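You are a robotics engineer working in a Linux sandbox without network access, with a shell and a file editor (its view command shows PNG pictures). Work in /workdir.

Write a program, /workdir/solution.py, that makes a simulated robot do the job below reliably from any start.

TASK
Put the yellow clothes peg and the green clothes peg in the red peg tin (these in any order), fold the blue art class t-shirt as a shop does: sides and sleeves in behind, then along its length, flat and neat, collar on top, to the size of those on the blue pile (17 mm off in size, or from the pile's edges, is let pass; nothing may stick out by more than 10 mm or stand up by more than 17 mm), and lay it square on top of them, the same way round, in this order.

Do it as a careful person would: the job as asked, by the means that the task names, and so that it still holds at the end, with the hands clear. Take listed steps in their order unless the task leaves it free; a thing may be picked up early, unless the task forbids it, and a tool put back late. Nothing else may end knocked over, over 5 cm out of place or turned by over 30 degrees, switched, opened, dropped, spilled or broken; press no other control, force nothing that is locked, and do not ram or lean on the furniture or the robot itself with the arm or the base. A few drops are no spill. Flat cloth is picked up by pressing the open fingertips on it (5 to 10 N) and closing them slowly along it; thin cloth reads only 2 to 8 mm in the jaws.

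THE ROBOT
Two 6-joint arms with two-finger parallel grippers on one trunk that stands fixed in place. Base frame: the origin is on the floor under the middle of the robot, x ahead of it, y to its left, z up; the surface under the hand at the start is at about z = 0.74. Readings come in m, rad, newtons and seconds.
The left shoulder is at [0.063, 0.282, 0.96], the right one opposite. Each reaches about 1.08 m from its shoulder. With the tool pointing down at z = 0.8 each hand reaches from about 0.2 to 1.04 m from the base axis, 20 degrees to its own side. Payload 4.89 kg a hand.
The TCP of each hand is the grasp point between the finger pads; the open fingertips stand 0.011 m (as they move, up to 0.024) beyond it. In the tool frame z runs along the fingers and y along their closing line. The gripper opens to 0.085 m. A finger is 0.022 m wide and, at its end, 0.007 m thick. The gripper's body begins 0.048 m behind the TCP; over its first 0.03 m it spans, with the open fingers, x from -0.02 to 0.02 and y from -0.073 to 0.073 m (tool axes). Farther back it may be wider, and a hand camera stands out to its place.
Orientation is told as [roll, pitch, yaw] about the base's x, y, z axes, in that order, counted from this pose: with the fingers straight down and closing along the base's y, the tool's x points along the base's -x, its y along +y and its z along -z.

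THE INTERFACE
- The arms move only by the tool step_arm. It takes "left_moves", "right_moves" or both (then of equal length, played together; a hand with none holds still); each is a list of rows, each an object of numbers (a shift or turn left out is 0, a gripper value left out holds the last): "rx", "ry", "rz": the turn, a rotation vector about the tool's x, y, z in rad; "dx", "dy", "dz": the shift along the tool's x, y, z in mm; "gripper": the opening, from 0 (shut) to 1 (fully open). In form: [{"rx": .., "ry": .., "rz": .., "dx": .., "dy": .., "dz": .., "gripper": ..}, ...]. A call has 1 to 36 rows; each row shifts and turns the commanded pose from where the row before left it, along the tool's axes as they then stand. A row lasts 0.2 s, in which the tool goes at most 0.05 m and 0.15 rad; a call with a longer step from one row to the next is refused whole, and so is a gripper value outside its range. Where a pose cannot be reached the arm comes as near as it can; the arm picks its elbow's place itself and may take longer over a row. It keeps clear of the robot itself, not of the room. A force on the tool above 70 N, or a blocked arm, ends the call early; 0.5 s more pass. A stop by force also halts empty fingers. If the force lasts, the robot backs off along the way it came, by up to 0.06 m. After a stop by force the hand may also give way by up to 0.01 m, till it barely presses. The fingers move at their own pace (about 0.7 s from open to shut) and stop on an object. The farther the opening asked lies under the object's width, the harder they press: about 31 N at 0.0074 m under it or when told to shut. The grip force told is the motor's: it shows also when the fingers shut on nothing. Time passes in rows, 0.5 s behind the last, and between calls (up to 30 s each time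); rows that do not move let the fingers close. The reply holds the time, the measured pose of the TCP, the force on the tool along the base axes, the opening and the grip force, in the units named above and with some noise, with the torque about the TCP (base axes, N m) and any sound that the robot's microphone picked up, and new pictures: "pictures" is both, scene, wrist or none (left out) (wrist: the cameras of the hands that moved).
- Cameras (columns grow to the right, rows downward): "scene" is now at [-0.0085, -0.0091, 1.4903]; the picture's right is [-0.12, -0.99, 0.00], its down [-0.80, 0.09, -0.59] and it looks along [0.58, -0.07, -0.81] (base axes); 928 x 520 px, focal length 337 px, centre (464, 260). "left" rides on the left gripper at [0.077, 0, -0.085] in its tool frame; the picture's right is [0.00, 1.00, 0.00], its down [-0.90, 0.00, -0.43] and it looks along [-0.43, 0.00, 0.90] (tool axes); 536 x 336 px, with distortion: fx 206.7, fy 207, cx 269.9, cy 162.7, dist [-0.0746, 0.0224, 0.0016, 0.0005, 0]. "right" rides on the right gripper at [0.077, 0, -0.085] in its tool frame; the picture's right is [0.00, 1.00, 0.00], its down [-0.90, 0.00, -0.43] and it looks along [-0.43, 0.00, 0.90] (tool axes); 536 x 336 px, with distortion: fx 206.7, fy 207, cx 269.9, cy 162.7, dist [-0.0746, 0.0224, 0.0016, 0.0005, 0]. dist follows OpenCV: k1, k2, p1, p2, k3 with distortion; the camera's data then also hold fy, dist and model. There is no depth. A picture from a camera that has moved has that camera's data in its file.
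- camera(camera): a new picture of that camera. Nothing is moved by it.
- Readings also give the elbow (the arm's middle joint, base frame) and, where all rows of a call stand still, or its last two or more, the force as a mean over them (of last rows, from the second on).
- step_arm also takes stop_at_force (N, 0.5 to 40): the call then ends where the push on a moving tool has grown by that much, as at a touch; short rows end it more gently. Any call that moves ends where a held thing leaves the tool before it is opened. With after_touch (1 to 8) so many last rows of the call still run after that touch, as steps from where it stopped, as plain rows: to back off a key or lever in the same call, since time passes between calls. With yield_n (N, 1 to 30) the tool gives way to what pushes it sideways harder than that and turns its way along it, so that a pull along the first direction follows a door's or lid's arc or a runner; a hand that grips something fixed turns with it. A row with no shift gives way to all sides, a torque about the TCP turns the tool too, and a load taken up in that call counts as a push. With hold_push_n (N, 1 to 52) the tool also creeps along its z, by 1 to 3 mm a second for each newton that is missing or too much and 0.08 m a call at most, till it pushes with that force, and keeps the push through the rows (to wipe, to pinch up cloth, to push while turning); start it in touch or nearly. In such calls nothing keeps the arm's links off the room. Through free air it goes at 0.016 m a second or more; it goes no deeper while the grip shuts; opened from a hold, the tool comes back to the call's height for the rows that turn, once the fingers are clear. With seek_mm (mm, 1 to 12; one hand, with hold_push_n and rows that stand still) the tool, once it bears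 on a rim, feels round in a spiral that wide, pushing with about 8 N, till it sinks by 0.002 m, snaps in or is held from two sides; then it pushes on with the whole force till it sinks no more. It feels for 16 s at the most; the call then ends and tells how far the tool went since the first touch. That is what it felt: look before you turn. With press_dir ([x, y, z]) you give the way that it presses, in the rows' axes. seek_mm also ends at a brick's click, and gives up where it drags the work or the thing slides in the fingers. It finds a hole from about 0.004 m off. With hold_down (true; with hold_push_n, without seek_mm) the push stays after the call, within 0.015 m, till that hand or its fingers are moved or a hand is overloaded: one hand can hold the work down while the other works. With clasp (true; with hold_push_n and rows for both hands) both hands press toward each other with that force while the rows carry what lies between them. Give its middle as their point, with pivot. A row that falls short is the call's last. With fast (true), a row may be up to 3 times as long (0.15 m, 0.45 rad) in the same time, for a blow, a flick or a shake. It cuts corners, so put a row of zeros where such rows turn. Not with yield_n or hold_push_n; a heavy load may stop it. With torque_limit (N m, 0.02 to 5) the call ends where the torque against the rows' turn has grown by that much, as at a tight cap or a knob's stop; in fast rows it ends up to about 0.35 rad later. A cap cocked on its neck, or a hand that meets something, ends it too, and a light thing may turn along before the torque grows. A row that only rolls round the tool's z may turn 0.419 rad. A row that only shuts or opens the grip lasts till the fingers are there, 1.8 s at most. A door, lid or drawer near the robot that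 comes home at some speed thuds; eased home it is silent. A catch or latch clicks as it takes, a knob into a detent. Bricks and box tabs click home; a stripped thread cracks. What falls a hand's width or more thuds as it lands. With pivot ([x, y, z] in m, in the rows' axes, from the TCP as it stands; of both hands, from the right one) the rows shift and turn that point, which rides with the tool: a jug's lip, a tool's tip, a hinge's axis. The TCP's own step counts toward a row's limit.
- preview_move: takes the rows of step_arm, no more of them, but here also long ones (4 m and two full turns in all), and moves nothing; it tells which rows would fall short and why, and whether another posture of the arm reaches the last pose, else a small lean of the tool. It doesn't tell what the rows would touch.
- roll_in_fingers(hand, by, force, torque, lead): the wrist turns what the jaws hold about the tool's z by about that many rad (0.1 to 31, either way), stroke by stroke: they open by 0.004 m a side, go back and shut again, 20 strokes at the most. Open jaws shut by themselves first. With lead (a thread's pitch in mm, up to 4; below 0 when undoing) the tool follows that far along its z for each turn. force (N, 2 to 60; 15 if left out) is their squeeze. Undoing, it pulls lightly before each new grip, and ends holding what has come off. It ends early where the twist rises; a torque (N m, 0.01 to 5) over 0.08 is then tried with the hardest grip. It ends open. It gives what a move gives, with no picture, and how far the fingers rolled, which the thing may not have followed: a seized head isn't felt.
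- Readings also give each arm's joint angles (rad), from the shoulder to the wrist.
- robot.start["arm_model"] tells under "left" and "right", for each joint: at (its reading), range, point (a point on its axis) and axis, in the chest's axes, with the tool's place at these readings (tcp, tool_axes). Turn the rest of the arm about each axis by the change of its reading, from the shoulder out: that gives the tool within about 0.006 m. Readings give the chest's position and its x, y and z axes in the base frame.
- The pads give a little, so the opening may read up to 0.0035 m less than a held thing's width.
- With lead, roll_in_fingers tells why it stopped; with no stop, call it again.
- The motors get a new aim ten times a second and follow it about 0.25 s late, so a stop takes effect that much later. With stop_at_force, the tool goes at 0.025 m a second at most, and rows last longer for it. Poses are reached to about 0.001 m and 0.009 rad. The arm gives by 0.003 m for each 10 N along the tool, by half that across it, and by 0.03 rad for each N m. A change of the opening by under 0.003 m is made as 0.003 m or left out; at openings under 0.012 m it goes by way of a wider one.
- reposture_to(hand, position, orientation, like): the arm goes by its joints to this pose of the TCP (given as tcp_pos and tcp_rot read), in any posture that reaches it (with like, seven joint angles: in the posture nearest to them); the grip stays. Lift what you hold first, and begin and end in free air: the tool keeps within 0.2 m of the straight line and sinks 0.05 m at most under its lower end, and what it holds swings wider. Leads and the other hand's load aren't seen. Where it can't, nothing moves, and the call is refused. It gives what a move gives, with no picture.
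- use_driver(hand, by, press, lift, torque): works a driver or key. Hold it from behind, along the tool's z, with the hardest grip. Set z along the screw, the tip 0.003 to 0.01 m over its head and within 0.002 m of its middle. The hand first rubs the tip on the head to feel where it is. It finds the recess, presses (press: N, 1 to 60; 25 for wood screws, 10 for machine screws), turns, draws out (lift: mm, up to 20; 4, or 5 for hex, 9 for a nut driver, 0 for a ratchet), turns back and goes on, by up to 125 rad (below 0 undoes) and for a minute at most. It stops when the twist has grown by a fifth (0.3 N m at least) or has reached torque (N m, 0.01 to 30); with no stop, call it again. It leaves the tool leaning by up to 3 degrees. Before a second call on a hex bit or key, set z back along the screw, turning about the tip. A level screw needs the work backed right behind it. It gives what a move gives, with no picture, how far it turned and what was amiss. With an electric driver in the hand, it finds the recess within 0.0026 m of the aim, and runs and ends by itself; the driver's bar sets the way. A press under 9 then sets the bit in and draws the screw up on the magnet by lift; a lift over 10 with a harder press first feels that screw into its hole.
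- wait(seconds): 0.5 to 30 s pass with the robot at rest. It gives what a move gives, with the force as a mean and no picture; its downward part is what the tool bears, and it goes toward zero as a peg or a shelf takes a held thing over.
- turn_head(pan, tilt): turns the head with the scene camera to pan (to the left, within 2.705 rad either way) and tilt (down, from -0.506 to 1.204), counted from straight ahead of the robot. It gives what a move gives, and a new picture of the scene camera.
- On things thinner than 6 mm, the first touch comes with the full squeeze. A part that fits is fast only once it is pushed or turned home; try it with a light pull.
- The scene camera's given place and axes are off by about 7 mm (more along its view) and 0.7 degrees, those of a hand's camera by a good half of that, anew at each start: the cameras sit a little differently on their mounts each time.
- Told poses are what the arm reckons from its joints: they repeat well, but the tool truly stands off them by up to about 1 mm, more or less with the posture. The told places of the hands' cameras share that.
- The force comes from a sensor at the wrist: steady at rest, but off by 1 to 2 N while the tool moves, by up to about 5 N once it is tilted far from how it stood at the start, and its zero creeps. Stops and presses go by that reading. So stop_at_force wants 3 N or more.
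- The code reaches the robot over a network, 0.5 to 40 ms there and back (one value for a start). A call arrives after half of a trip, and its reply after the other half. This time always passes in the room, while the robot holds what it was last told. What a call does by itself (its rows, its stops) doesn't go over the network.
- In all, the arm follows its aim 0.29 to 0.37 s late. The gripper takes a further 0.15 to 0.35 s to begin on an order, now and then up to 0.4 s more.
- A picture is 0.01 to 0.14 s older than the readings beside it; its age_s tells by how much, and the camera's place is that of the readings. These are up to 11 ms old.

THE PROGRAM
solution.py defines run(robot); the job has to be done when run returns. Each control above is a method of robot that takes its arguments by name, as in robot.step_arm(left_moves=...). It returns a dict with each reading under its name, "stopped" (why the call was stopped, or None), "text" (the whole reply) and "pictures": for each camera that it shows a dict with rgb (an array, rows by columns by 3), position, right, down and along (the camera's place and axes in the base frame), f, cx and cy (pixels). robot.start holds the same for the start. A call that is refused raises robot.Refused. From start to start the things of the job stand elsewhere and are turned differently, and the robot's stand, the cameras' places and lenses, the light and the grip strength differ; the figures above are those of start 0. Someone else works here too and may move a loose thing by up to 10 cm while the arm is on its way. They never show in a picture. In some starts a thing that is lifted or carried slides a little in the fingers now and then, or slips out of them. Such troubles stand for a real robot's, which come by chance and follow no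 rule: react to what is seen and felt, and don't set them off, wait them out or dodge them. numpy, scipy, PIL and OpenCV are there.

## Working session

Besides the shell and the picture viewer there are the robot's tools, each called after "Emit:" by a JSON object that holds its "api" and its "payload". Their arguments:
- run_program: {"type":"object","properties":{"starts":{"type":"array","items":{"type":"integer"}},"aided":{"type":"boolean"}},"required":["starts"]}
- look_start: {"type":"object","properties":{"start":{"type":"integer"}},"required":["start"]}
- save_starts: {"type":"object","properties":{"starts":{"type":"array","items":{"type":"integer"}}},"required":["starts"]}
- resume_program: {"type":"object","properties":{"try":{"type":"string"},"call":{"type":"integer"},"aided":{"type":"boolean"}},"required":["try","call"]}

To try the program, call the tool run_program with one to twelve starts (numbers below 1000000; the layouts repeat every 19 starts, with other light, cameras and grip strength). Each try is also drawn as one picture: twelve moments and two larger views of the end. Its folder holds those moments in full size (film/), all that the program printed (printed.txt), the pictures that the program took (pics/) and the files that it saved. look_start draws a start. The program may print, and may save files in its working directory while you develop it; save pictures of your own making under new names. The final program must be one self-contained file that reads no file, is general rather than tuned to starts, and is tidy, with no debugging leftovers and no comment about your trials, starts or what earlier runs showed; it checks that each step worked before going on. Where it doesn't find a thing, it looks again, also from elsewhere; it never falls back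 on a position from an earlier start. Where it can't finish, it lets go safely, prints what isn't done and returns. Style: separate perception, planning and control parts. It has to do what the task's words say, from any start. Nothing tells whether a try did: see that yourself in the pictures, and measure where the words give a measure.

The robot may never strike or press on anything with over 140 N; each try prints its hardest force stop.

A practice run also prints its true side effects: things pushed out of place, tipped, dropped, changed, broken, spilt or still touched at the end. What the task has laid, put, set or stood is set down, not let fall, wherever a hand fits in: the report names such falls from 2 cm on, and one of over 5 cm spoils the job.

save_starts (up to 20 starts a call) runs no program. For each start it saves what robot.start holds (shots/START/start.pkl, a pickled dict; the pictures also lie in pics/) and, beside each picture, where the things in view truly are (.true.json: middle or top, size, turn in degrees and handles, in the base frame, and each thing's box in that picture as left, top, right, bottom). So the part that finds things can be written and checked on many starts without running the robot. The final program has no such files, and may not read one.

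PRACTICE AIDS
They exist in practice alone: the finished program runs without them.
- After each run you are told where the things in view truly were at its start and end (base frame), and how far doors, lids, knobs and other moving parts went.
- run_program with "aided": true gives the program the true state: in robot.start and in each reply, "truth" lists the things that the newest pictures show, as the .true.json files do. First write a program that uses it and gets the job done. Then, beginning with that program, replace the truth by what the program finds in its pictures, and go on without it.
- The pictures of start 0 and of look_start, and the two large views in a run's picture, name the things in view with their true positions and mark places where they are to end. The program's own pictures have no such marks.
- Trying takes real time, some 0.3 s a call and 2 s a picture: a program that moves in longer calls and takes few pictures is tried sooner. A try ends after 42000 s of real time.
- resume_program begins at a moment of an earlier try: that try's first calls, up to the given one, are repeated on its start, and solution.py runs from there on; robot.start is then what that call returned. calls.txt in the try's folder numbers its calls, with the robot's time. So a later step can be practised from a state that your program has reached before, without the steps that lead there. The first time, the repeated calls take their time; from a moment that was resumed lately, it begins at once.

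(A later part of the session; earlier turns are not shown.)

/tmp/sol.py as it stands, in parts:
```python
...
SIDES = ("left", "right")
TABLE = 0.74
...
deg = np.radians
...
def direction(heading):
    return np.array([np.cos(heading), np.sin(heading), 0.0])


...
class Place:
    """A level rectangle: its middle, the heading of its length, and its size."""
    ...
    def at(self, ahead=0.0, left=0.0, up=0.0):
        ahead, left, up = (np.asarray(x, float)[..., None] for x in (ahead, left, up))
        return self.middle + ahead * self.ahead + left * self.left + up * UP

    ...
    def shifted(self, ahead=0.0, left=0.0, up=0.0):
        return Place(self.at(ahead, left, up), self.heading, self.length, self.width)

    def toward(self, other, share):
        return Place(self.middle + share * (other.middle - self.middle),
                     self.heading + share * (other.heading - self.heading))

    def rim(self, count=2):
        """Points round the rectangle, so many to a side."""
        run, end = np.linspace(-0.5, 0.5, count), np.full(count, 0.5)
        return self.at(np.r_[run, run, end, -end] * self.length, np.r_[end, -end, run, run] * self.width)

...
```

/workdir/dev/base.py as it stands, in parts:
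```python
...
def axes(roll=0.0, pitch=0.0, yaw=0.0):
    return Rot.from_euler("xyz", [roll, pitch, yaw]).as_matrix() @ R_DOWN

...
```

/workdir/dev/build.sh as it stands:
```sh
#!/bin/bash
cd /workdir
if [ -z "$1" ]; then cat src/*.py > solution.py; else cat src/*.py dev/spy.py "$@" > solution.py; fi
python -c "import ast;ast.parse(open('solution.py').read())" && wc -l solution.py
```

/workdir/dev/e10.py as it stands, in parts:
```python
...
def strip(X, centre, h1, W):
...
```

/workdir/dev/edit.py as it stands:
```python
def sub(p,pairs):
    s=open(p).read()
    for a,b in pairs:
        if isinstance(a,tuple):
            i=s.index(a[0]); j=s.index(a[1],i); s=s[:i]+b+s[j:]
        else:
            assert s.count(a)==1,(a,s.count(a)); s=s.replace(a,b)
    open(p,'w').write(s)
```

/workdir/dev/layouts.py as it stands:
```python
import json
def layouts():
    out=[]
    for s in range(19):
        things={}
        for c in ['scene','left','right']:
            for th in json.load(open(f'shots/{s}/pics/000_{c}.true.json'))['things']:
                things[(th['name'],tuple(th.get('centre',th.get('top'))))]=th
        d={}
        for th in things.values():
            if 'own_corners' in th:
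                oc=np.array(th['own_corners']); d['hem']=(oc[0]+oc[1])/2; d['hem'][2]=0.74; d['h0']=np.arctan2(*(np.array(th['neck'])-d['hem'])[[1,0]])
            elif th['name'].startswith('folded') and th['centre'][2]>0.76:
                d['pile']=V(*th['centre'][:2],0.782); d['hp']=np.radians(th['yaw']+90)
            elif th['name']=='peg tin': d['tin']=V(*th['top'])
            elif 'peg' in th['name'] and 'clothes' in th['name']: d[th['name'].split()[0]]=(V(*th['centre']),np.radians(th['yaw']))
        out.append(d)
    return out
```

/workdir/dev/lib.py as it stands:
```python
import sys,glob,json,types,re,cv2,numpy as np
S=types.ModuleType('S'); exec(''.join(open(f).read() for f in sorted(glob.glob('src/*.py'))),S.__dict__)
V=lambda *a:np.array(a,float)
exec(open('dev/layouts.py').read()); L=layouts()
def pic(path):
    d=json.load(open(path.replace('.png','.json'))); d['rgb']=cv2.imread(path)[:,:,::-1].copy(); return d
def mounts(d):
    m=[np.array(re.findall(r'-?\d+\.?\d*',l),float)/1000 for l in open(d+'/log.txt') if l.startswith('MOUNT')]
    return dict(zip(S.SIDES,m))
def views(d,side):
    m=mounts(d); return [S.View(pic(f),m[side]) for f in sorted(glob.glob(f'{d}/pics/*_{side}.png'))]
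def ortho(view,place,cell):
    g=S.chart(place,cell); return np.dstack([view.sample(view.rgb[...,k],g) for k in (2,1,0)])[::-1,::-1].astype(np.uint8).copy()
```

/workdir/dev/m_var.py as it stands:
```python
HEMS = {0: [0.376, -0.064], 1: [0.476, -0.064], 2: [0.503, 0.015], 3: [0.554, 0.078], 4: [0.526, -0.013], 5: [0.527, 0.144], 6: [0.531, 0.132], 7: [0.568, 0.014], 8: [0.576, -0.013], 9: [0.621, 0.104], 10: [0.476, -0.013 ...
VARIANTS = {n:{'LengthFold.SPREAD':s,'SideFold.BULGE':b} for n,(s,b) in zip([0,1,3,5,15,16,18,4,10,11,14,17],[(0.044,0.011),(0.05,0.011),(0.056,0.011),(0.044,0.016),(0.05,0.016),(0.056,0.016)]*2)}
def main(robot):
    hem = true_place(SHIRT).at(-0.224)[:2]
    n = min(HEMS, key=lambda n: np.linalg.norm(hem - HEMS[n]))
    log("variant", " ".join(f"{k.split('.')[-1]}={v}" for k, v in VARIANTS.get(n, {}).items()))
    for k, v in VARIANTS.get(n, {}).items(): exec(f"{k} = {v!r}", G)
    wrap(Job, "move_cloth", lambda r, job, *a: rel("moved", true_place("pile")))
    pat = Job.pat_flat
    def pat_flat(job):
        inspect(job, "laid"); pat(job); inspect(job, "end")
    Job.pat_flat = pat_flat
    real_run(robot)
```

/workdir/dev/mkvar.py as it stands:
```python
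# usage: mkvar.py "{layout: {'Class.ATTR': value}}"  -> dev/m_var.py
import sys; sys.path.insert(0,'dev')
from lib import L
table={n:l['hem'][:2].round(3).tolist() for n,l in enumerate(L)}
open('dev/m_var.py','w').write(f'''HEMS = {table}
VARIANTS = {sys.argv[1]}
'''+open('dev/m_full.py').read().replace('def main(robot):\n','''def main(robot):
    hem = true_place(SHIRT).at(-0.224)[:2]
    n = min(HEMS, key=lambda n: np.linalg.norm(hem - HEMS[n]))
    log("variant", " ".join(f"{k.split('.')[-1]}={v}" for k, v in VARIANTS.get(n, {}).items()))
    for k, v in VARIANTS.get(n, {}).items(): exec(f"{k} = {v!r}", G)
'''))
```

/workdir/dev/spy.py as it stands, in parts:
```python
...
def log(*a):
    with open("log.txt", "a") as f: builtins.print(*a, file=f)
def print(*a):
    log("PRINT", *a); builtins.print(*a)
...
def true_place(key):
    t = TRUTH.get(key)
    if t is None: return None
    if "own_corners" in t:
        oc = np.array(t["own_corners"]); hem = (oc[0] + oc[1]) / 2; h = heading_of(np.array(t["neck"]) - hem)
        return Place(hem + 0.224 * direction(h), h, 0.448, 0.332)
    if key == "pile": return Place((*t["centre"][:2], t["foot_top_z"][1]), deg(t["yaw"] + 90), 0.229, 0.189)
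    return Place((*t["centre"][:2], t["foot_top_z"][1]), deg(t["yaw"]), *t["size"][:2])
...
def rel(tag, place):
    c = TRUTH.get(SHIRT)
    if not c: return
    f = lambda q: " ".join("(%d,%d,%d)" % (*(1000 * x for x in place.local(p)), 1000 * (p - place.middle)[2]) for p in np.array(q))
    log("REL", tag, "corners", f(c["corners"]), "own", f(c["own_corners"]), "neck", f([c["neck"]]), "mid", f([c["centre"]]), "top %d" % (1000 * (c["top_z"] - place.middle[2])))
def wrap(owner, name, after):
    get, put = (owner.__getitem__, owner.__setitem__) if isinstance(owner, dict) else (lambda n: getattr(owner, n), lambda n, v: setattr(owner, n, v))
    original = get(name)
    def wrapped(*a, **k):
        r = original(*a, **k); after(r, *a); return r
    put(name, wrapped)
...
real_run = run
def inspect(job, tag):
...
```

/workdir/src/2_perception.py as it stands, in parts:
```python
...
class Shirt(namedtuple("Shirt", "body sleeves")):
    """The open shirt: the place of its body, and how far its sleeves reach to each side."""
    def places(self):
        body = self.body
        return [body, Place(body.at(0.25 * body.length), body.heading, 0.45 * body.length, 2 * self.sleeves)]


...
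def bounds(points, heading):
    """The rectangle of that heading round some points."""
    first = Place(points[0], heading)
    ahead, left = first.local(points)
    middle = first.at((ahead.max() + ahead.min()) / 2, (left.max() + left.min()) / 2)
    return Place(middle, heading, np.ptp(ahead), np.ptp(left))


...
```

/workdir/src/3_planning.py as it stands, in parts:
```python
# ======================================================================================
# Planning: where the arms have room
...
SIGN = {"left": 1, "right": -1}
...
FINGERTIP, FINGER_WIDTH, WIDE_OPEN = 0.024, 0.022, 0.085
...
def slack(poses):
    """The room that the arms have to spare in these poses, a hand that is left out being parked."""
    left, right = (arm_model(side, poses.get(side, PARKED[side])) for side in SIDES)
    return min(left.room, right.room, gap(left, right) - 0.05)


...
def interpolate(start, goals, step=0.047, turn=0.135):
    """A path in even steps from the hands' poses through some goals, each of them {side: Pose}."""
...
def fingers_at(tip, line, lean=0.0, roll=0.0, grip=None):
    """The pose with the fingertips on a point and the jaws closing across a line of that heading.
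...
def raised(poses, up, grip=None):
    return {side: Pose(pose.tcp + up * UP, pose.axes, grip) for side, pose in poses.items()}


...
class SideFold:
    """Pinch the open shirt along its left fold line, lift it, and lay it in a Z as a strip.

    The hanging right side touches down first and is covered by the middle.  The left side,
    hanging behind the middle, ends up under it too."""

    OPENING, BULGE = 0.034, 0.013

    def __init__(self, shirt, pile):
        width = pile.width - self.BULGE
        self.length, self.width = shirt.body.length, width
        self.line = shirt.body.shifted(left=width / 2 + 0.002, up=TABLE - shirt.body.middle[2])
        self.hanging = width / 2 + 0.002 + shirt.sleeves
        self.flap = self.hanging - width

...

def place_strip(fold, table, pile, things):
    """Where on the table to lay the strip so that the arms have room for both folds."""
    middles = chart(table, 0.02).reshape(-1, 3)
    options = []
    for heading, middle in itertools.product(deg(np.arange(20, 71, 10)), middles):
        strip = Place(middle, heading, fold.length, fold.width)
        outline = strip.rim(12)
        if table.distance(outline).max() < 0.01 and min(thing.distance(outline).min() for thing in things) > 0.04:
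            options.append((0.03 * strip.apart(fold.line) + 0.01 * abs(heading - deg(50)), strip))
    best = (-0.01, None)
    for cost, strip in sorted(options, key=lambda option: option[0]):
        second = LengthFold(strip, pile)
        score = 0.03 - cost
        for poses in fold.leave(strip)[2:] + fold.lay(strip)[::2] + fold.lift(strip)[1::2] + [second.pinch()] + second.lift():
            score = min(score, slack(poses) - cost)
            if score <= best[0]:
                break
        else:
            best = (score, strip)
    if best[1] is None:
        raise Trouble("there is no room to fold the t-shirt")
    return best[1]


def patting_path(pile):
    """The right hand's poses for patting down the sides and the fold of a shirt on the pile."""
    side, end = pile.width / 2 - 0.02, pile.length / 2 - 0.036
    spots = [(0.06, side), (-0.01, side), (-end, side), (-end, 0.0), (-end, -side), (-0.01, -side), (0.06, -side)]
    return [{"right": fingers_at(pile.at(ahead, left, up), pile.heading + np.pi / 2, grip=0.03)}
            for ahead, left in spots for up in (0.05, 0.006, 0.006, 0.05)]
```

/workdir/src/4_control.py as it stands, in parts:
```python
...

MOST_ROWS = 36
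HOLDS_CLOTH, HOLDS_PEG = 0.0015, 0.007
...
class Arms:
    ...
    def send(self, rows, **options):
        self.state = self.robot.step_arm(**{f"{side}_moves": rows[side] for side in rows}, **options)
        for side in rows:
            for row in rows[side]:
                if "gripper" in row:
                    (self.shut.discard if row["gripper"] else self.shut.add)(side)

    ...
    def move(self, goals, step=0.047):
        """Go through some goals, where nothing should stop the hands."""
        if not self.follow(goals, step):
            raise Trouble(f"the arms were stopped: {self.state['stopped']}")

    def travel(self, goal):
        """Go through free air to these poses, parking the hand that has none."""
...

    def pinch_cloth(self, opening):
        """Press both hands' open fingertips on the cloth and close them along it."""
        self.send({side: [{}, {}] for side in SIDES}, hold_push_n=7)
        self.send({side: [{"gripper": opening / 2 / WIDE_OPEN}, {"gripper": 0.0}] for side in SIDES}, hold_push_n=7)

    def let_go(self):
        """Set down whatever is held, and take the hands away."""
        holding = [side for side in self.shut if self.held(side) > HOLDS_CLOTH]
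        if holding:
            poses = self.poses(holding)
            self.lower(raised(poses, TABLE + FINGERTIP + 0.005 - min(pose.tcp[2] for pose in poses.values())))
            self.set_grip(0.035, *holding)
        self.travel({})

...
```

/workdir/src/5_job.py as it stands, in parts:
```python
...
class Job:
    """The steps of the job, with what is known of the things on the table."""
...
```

View /workdir/view/b.png

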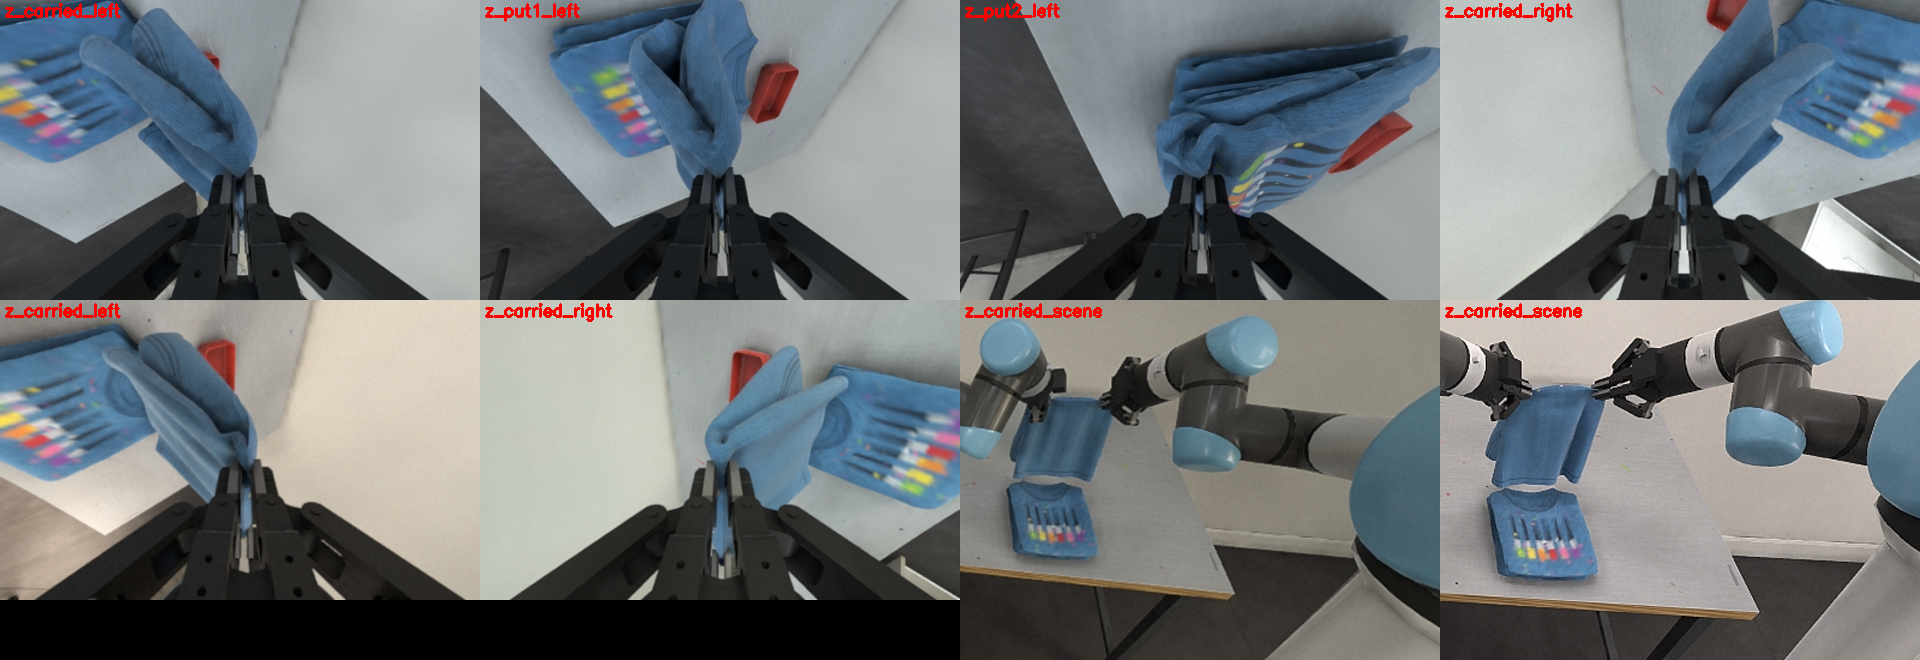

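```bash
cd /workdir && cat > dev/tips.py <<'E'
import sys,glob,re,numpy as np
def P(l): return np.array(re.findall(r'\((-?\d+),(-?\d+),(-?\d+)\)',l),int)
for run in sys.argv[1:]:
  for d in sorted(glob.glob(f'runs/{run}_start*'),key=lambda d:int(d.split('start')[1])):
    T=open(d+'/log.txt').read().split('\n')
    var=[l[8:] for l in T if l.startswith('variant')]
    pin=[re.findall(r'w(0\.\d+)',l) for l in T if 'pinch_cloth' in l][1::2]
    g=lambda t:[P(l) for l in T if l.startswith('REL '+t)]
    if not g('end'): continue
    s,e=g('strip')[-1],g('end')[-1]; top=[l.split()[-1] for l in T if l.startswith('REL laid') or l.startswith('REL end')]
    W=[l.split()[-1] for l in T if l.startswith('STRIP')][-1]
    c=e[:4]; near=c[c[:,0]<0]; far=c[c[:,0]>0]
    print('%-4s'%d.split('start')[1],'%-28s'%(var[0] if var else ''),*['/'.join('%-3s'%x[3:] for x in p) for p in pin[1:]],'W',W[2:5],
      '| tips %d,%d -> %d,%d'%(s[6,1],s[7,1],e[6,1],e[7,1]),'| hem %d,%d -> %d,%d @%d'%(s[4,1],s[5,1],e[4,1],e[5,1],e[4:6,0].mean()),
      '| near %d,%d @%d,%d far %d,%d neck %d,%d'%(near[:,1].max(),near[:,1].min(),*near[np.argsort(-near[:,1]),0][[0,-1]],far[:,1].max(),far[:,1].min(),*e[8,:2]),'top',*top)
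E
python dev/tips.py 016 017
```

```text
0                                 073/035 065/04  065/065 W 175 | tips 64,-37 -> 30,-34 | hem 26,-26 -> 65,-25 @39 | near 86,-82 @-112,-116 far 86,-110 neck 123,-11 top 34 32
1                                 061/048 051/048 065/051 W 177 | tips 64,-43 -> 14,-25 | hem 54,-21 -> 80,-34 @46 | near 86,-78 @-111,-117 far 87,-108 neck 122,-11 top 32 28
2                                 06 /06  W 178 | tips 64,-32 -> 25,-41 | hem 28,-32 -> 47,-46 @64 | near 85,-91 @-103,-111 far 91,-104 neck 121,-16 top 33 28
5                                 064/04  06 /052 W 178 | tips 62,-33 -> 16,-35 | hem 29,-22 -> 46,-32 @51 | near 86,-77 @-106,-115 far 80,-113 neck 120,-8 top 36 28
7                                 064/069 W 182 | tips 60,-43 -> 24,-27 | hem 30,-21 -> 51,-34 @71 | near 90,-85 @-107,-108 far 93,-105 neck 117,-6 top 37 30
8                                 051/068 W 181 | tips 64,-59 -> 36,-43 | hem 28,-35 -> 51,-39 @75 | near 77,-91 @-109,-102 far 100,-92 neck 119,4 top 33 29
9                                 064/06  W 179 | tips 64,-45 -> 35,-38 | hem 24,-41 -> 61,-25 @56 | near 81,-94 @-113,-106 far 99,-87 neck 121,0 top 34 31
12                                068/064 W 179 | tips 63,-58 -> 28,-40 | hem 26,-36 -> 22,-45 @70 | near 86,-86 @-101,-106 far 84,-105 neck 121,-16 top 32 29
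15                                06 /044 06 /044 064/06  W 176 | tips 65,-26 -> 39,-20 | hem 35,-28 -> 83,-24 @40 | near 79,-86 @-114,-114 far 89,-107 neck 122,-18 top 36 30
18                                067/04  045/06  065/065 W 171 | tips 67,-28 -> 26,-20 | hem 28,-27 -> 59,-33 @37 | near 86,-82 @-110,-115 far 92,-94 neck 122,-5 top 36 33
0    SPREAD=0.044 BULGE=0.011     065/035 W 181 | tips 62,-56 -> -19,-28 | hem 26,-25 -> 53,-91 @63 | near 87,-91 @-111,-96 far 104,-125 neck 110,6 top 36 29
1    SPREAD=0.05 BULGE=0.011      061/041 W 175 | tips 66,-38 -> 16,-22 | hem 27,-31 -> 53,-62 @73 | near 83,-83 @-109,-117 far 107,-98 neck 104,-9 top 38 30
3    SPREAD=0.056 BULGE=0.011     07 /067 W 174 | tips 69,-36 -> 25,0 | hem 26,-14 -> 52,-43 @76 | near 87,-90 @-112,-109 far 102,-115 neck 104,-5 top 34 29
4    SPREAD=0.05 BULGE=0.011      067/063 W 178 | tips 62,-39 -> 23,-32 | hem 23,-18 -> 41,-42 @75 | near 88,-91 @-111,-114 far 97,-110 neck 104,-11 top 33 27
5    SPREAD=0.044 BULGE=0.016     056/064 W 168 | tips 75,-54 -> 36,-32 | hem 18,-16 -> 47,-26 @74 | near 71,-89 @-102,-104 far 103,-100 neck 103,-1 top 33 51
10   SPREAD=0.056 BULGE=0.011     076/036 W 180 | tips 64,-34 -> -11,-13 | hem 29,-24 -> 65,-65 @76 | near 85,-96 @-111,-103 far 111,-110 neck 108,-5 top 35 30
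11   SPREAD=0.044 BULGE=0.016     065/065 W 173 | tips 72,-35 -> 38,-29 | hem 36,-17 -> 61,-25 @81 | near 83,-85 @-111,-108 far 107,-99 neck 109,1 top 35 28
14   SPREAD=0.05 BULGE=0.016      06 /044 W 173 | tips 69,-58 -> 29,-26 | hem 24,-12 -> 78,-49 @78 | near 83,-85 @-111,-108 far 114,-109 neck 103,2 top 35 29
15   SPREAD=0.05 BULGE=0.016      056/06  W 173 | tips 70,-64 -> 29,-21 | hem 20,-30 -> 62,-36 @77 | near 90,-82 @-113,-116 far 110,-89 neck 102,0 top 34 28
16   SPREAD=0.056 BULGE=0.016     043/043 W 169 | tips 72,-44 -> 28,-12 | hem 32,-19 -> 62,-56 @79 | near 83,-80 @-114,-111 far 122,-106 neck 106,4 top 35 29
17   SPREAD=0.056 BULGE=0.016     048/044 W 168 | tips 75,-54 -> 34,-3 | hem 17,-28 -> 35,-34 @68 | near 69,-93 @-105,-104 far 79,-81 neck 111,-10 top 33 50
18   SPREAD=0.044 BULGE=0.011     065/065 W 178 | tips 64,-51 -> 22,-24 | hem 21,-15 -> 54,-31 @72 | near 86,-91 @-115,-117 far 113,-102 neck 103,4 top 32 29
```

```bash
cd /workdir && for d in runs/016_start{0,1,2,5,7,8,15,16,18} runs/017_start*; do echo -n "${d#runs/} "; grep -A40 "^STRIP" $d/log.txt | grep -E "pinch" | head -4 | tail -3 | python -c "
import sys,re
o={'l':[],'r':[]}
for l in sys.stdin:
    for h,z,f,w in re.findall(r' ([lr]) \[[^,]*,[^,]*, ([\d.]+)\] F\[([^\]]*)\] w([\d.]+)',l): o[h].append('z%s F%s w%s'%(z[3:],f.split(',')[2],w[2:]))
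print('L',*o['l'],'| R',*o['r'])"; done
```

```text
016_start0 L z706 F 1.4 w0405 z693 F 2.1 w0405 z7 F 7.4 w0073 | R z711 F 3.7 w0405 z694 F 4.5 w0405 z701 F 7.8 w0035
016_start1 L z709 F 1.1 w0401 z694 F 2.3 w0401 z7 F 7.1 w0061 | R z707 F 0.2 w0401 z685 F 5.6 w0405 z703 F 6.5 w0048
016_start2 L z706 F 1.0 w04 z693 F 2.2 w04 z703 F 8.3 w006 | R z708 F -0.1 w04 z69 F 8.2 w04 z704 F 8.4 w006
016_start5 L z698 F 0.9 w04 z685 F 5.4 w04 z699 F 8.4 w0064 | R z701 F -0.6 w0404 z687 F 7.0 w0404 z701 F 7.9 w004
016_start7 L z706 F 1.3 w04 z683 F 5.2 w04 z698 F 8.6 w0064 | R z699 F 0.8 w0405 z682 F 5.4 w0407 z7 F 8.0 w0069
016_start8 L z707 F 1.0 w0401 z691 F 5.4 w0401 z701 F 8.3 w0051 | R z701 F 1.1 w0405 z688 F 3.4 w0405 z698 F 7.7 w0068
016_start15 L z709 F 1.7 w0396 z695 F 2.4 w0396 z705 F 7.5 w006 | R z695 F 1.1 w0404 z682 F 8.5 w0404 z697 F 7.1 w0044
016_start16 L z705 F -0.3 w04 z689 F 6.1 w04 z701 F 8.6 w0059 | R z697 F -1.2 w0403 z682 F 7.3 w0403 z696 F 9.6 w0043
016_start18 L z709 F 0.6 w04 z688 F 5.9 w04 z702 F 8.1 w0067 | R z703 F 1.7 w0405 z692 F 3.3 w0408 z699 F 7.7 w004
017_start0 L z706 F 0.8 w0395 z688 F 4.7 w04 z704 F 8.5 w0065 | R z702 F 3.5 w0405 z692 F 5.7 w0405 z703 F 7.9 w0035
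017_start1 L z705 F 1.0 w0405 z688 F 2.1 w0405 z701 F 8.8 w0061 | R z704 F 0.4 w0401 z685 F 6.3 w0405 z696 F 7.9 w0041
017_start10 L z702 F -0.5 w0403 z683 F 5.1 w0403 z698 F 7.7 w0076 | R z704 F -0.2 w0403 z685 F 6.4 w0407 z7 F 7.2 w0036
017_start11 L z706 F 0.9 w04 z688 F 4.6 w04 z703 F 8.7 w0065 | R z707 F 1.4 w0403 z689 F 4.1 w0403 z7 F 9.2 w0065
017_start14 L z707 F -0.4 w0399 z684 F 3.4 w0399 z699 F 7.9 w006 | R z711 F 0.4 w0405 z686 F 3.2 w0405 z695 F 7.4 w0044
017_start15 L z705 F 1.6 w0408 z691 F 2.9 w0408 z705 F 8.0 w0056 | R z711 F 0.8 w04 z684 F 6.8 w04 z7 F 7.4 w006
017_start16 L z704 F 1.2 w04 z691 F 2.2 w04 z69 F 8.6 w0043 | R z709 F -1.5 w04 z687 F 4.8 w04 z695 F 7.3 w0043
017_start17 L z705 F 2.2 w04 z688 F 3.4 w0404 z696 F 7.4 w0048 | R z697 F 2.3 w04 z686 F 4.4 w04 z696 F 8.2 w0044
017_start18 L z706 F 1.2 w04 z689 F 5.4 w04 z705 F 8.9 w0065 | R z698 F 1.7 w0408 z69 F 3.8 w0408 z697 F 9.1 w0065
017_start3 L z706 F 0.0 w04 z688 F 5.1 w04 z703 F 7.3 w007 | R z707 F 1.9 w0397 z69 F 3.6 w0397 z695 F 8.8 w0067
017_start4 L z705 F 1.2 w0397 z686 F 5.1 w0399 z699 F 8.3 w0067 | R z706 F 1.6 w0403 z686 F 4.9 w0403 z702 F 8.6 w0063
017_start5 L z699 F 0.9 w0404 z684 F 6.1 w0408 z703 F 8.7 w0056 | R z706 F -0.5 w0404 z687 F 5.7 w0404 z7 F 7.8 w0064
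```

```bash
cd /workdir && grep -n "pinch2\|BB\b.*=\|LEAN2 *=" runs/008_start32/solution.py | cut -c1-170; for d in runs/008_* runs/013_start{135,154,173,192,211,230}; do echo "${d#runs/} $(grep -h 'pinch2' $d/log.txt | head -1 | cut -c1-230)"; done; grep -n "^class LengthFold" -A45 src/3_planning.py | head -5
```

```text
160:LEAN2 = dict(left=-rad(25), right=rad(10)); BB = 0.058
166:    return {k: hand(mid + s * u + z * Z + (BB if k == "left" else -BB) * v, h + np.pi / 2, LEAN2[k], rad(roll), k == "left", g) for k in SIDES}
234:VAR = {32:{}, 51:dict(BB=0.042,lean=(25,25)), 70:dict(BB=0.072), 89:dict(extra=20), 108:dict(taper=1), 127:dict(peel=0.0), 146:dict(op=0.065), 165:dict(spread=0.005),
254:    a0=np.sort(a)[:2].mean(); OP=P.get("op",0.040); BB=P.get("BB",0.058)
260:    X.pinch(OP,"pinch2")
272:        BB += P.get("spread",0)
008_start108 [pinch2] t=42.1 real=952 stop=None
008_start127 [pinch2] t=36.5 real=662 stop=None
008_start146 [pinch2] t=37.1 real=888 stop=None
008_start165 [pinch2] t=42.1 real=736 stop=None
008_start184 [pinch2] t=37.6 real=724 stop=None
008_start203 [pinch2] t=32.4 real=691 stop=None
008_start32 [pinch2] t=39.6 real=719 stop=None
008_start51 [pinch2] t=41.2 real=748 stop=None
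008_start70 [pinch2] t=39.9 real=785 stop=None
008_start89 [pinch2] t=41.9 real=785 stop=None
013_start135 [pinch2] t=37.7 real=731 stop=None
013_start154 [pinch2] t=39.6 real=678 stop=None
013_start173 [pinch2] t=33.6 real=607 stop=None
013_start192 [pinch2] t=35.6 real=569 stop=None
013_start211 [pinch2] t=38.5 real=680 stop=None
013_start230 [pinch2] t=38.0 real=761 stop=None
248:class LengthFold:
249-    """Pinch the strip across its middle, let it hang doubled, and lay it on the pile."""
250-
251-    OPENING, SPREAD, BEND = 0.04, 0.045, 0.005
252-
```

```bash
cd /workdir && cat > /tmp/ed.py <<'E'
import sys; sys.path.insert(0,'dev')
from edit import sub
sub('src/3_planning.py',[
(('class LengthFold:','def place_strip'),'''class LengthFold:
    """Pinch the strip across its middle, let it hang doubled, and lay it on the pile.

    While it hangs, the hands lean further apart, which keeps the sleeves from swinging out."""

    OPENING, SPREAD, BEND, LEAN, MORE_LEAN = 0.04, 0.036, 0.005, 28, 16

    def __init__(self, strip, pile):
        self.pile = pile
        self.line = strip.shifted(strip.length / 2 - pile.length - self.BEND, up=TABLE - strip.middle[2])

    def hands(self, place, ahead=0.0, up=0.0, roll=0.0, hanging=0.0, grip=None):
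        """Poses at a point counted from a place, rolled less where the arms lack room."""
        for less in np.arange(roll, -1, -2):
            poses = {side: fingers_at(place.at(ahead, sign * self.SPREAD, up), place.heading - sign * np.pi / 2,
                                      deg(self.LEAN + hanging * self.MORE_LEAN), -sign * deg(less), grip)
                     for side, sign in SIGN.items()}
            if slack(poses) > 0:
                break
        return poses

    def pinch(self):
        return self.hands(self.line, up=0.004, grip=self.OPENING)

    def lift(self):
        return [self.hands(self.line, *stage) for stage in (
            (0.02, 0.04, 5, 0.1), (0.08, 0.12, 25, 0.6), (0.13, 0.2, 40, 1), (0.13, 0.28, 40, 1))]

    def carry(self):
        start, end = self.line.shifted(0.13, up=0.28), self.pile.shifted(self.pile.length / 2 - 0.01, up=0.24)
        return [self.hands(start.toward(end, share), 0, 0, 40, 1) for share in np.linspace(0, 1, 9)[1:]]

    def lay(self):
        return [self.hands(self.pile.shifted(-self.pile.length / 2), *stage) for stage in (
            (0.215, 0.195, 38, 1), (0.16, 0.16, 32, 1), (0.09, 0.1, 24, 1), (0.035, 0.045, 17, 0.4),
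            (0.017, 0.02, 15), (0.017, 0.014, 15))]

    def leave(self):
        return [self.hands(self.pile.shifted(-self.pile.length / 2), *stage, grip=0.028) for stage in (
            (0.008, 0.016, 15), (0.008, 0.016, 15), (0.008, 0.016, 15), (-0.006, 0.055, 15), (-0.009, 0.12, 5))]


'''),
(('def patting_path','# ======'),'''def patting_path(pile, height=0.012):
    """The right hand's poses for patting down the sides and the fold of a shirt on the pile."""
    side, end = pile.width / 2 - 0.034, pile.length / 2 - 0.042
    spots = [(0.05, side), (-0.01, side), (-end, side), (-end, 0.0), (-end, -side), (-0.01, -side), (0.05, -side)]
    return [{"right": fingers_at(pile.at(ahead, left, up), pile.heading + np.pi / 2, grip=0.03)}
            for ahead, left in spots for up in (0.05, height, height, 0.05)]


'''),
('OPENING, BULGE = 0.034, 0.013','OPENING, BULGE = 0.034, 0.014')])
sub('src/4_control.py',[
(('    def pinch_cloth','    def let_go'),'''    def pinch_cloth(self, opening):
        """Press both hands' open fingertips on the cloth and close them along it, step by step."""
        closing = [{"gripper": float(width / WIDE_OPEN)} for width in (*np.linspace(opening, 0.0135, CLOSING_STEPS)[1:], 0.0)]
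        self.send({side: [{}, {}, {}] for side in SIDES}, hold_push_n=7)
        self.send({side: closing for side in SIDES}, hold_push_n=7)

'''),('MOST_ROWS = 36','MOST_ROWS, CLOSING_STEPS = 36, 3')])
E
python /tmp/ed.py; python - <<'E'
import re
s=open('/workdir/src/3_planning.py').read()
print(s[s.index('def patting_path'):][:900])
E
cat > /tmp/sl.py <<'E'
import sys; sys.path.insert(0,'dev')
from lib import *
import time
for E in (4,16,26):
    S.LengthFold.MORE_LEAN=E; out=[]; t=time.time()
    for n,l in enumerate(L):
        body=S.Place(l['hem']+0.224*S.direction(l['h0'])+0.004*S.UP,l['h0'],.448,.332); pile=S.Place(l['pile'],l['hp'],.229,.189); tin=S.Place(V(*l['tin'][:2],0.775),-np.pi/2,.12,.07)
        sh=S.Shirt(body,.256); fold=S.SideFold(sh,pile)
        tb=S.bounds(np.vstack([p.rim() for p in (*sh.places(),pile,tin)]),0.0); tb=tb.shifted(up=S.TABLE-tb.middle[2])
        try: strip=S.place_strip(fold,tb,pile,[pile,tin])
        except S.Trouble: out.append('X'); continue
        f=S.LengthFold(strip,pile); path=f.lift()+f.carry()+f.lay()
        roll=[np.degrees(np.arcsin(-(p['left'].axes[:,1]@S.UP))) for p in path]
        out.append('%d:%d/%d,%d'%(n,1000*min(map(S.slack,S.interpolate(f.pinch(),path))),min(np.abs(roll[2:12])),abs(roll[12])))
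    print(E,*out,round(time.time()-t))
E
python /tmp/sl.py
```

```text
def patting_path(pile):
    """The right hand's poses for patting down the sides and the fold of a shirt on the pile."""
    side, end = pile.width / 2 - 0.02, pile.length / 2 - 0.036
    spots = [(0.06, side), (-0.01, side), (-end, side), (-end, 0.0), (-end, -side), (-0.01, -side), (0.06, -side)]
    return [{"right": fingers_at(pile.at(ahead, left, up), pile.heading + np.pi / 2, grip=0.03)}
            for ahead, left in spots for up in (0.05, 0.006, 0.006, 0.05)]

4 0:4/39,38 1:23/39,38 2:23/39,38 3:23/39,38 4:23/39,38 5:23/39,38 6:23/39,38 7:10/39,38 8:23/39,38 9:0/39,38 10:23/39,38 11:23/39,38 12:7/39,37 13:23/39,38 14:23/39,38 15:23/39,38 16:22/39,37 17:21/39,38 18:23/39,38 11
16 0:4/39,38 1:23/39,38 2:23/39,38 3:23/39,38 4:23/39,38 5:23/39,38 6:23/39,38 7:10/39,38 8:23/39,38 9:0/39,38 10:23/39,38 11:23/39,38 12:7/39,37 13:23/39,38 14:23/39,38 15:23/39,38 16:22/39,37 17:21/39,38 18:23/39,38 10
26 0:4/39,38 1:23/39,38 2:23/39,38 3:23/39,38 4:23/39,38 5:23/39,38 6:23/39,38 7:10/39,38 8:23/39,38 9:0/39,38 10:23/39,38 11:23/39,38 12:7/39,37 13:23/39,38 14:23/39,38 15:23/39,38 16:22/39,37 17:21/39,38 18:23/39,38 10Traceback (most recent call last):
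  File "/tmp/ed.py", line 3, in <module>
    sub('src/3_planning.py',[
    ~~~^^^^^^^^^^^^^^^^^^^^^^
    (('class LengthFold:','def place_strip'),'''class LengthFold:
    ^^^^^^^^^^^^^^^^^^^^^^^^^^^^^^^^^^^^^^^^^^^^^^^^^^^^^^^^^^^^^
    ...<50 lines>...
    '''),
    ^^^^^
    ('OPENING, BULGE = 0.034, 0.013','OPENING, BULGE = 0.034, 0.014')])
    ^^^^^^^^^^^^^^^^^^^^^^^^^^^^^^^^^^^^^^^^^^^^^^^^^^^^^^^^^^^^^^^^^^^
  File "/workdir/dev/edit.py", line 5, in sub
    i=s.index(a[0]); j=s.index(a[1],i); s=s[:i]+b+s[j:]
                       ~~~~~~~^^^^^^^^
ValueError: substring not found
```

```bash
cd /workdir && sed -i "s/(('def patting_path','# ======'),/(('def patting_path','\\\\0'),/" /tmp/ed.py && cat > dev/edit.py <<'E'
def sub(p,pairs):
    s=open(p).read()
    for a,b in pairs:
        if isinstance(a,tuple):
            i=s.index(a[0]); j=len(s) if a[1]=='\0' else s.index(a[1],i); s=s[:i]+b+s[j:]
        else:
            assert s.count(a)==1,(a,s.count(a)); s=s.replace(a,b)
    open(p,'w').write(s)
E
python /tmp/ed.py && python /tmp/sl.py
```

```text
4 0:3/39,38 1:5/39,38 2:5/39,38 3:5/39,38 4:5/39,38 5:5/39,38 6:5/39,38 7:5/39,38 8:0/39,38 9:5/39,38 10:5/39,38 11:5/39,38 12:1/39,37 13:5/39,38 14:5/39,38 15:5/39,38 16:5/39,37 17:5/39,38 18:5/39,38 22
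16 0:0/39,38 1:5/39,38 2:5/39,38 3:4/39,38 4:5/39,38 5:5/39,38 6:5/39,37 7:5/39,38 8:5/39,38 9:5/39,38 10:5/39,37 11:5/39,38 12:1/39,38 13:5/39,38 14:5/39,38 15:5/39,38 16:5/39,38 17:5/39,38 18:5/39,38 27
26 0:0/28,26 1:5/39,38 2:5/39,37 3:5/39,38 4:5/39,38 5:5/39,38 6:5/39,37 7:5/39,38 8:5/39,38 9:4/39,38 10:5/39,37 11:5/39,38 12:1/39,38 13:5/39,38 14:1/39,38 15:0/31,31 16:0/34,32 17:5/39,38 18:5/39,38 30
```

```bash
cd /workdir && cat > dev/m_full.py <<'E'
def main(robot):
    wrap(Job, "move_cloth", lambda r, job, *a: rel("moved", true_place("pile")))
    def pat_flat(job):
        inspect(job, "laid")
        for height in (0.014, 0.009):
            path = patting_path(job.pile, height)
            job.arms.travel(raised(path[0], 0.06, 0.03)); job.arms.move(path); rel("pat", true_place("pile"))
        inspect(job, "end")
    Job.pat_flat = pat_flat
    real_run(robot)
E
sed -i "s/if l.startswith('REL laid') or l.startswith('REL end')/if l.startswith(('REL laid','REL pat','REL end'))/" dev/tips.py
python dev/mkvar.py "{n:{'G[\"CLOSING_STEPS\"]':s,'LengthFold.OPENING':o,'LengthFold.MORE_LEAN':e} for n,(s,o,e) in zip([0,1,3,5,15,16,18,4,10,11,14,17],[(s,o,e) for s in (3,6) for o in (0.04,0.052) for e in (4,16,26)])}" && sed -i 's/k.split(\x27.\x27)\[-1\]/k.split(\x27.\x27)[-1].strip(\x27G[]\x27+chr(34))[:4]/' dev/mkvar.py dev/m_var.py && dev/build.sh dev/m_var.py && grep variant dev/m_var.py && python dev/dry.py 0 15
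```

```text
1197 solution.py
    log("variant", " ".join(f"{k.split('.')[-1].strip('G[]'+chr(34))[:4]}={v}" for k, v in VARIANTS.get(n, {}).items()))
0 t=181 calls 69 pics 31 cpu 2 {'strip': ([0.6, 0.06], 50), 'end': 'Done: the pegs are in the tin and the t-shirt lies folded on the pile.'} ['call 65 move/fold_onto_pile -0.001']
15 t=184 calls 69 pics 31 cpu 2 {'strip': ([0.65, 0.04], 50), 'end': 'Done: the pegs are in the tin and the t-shirt lies folded on the pile.'} []
```

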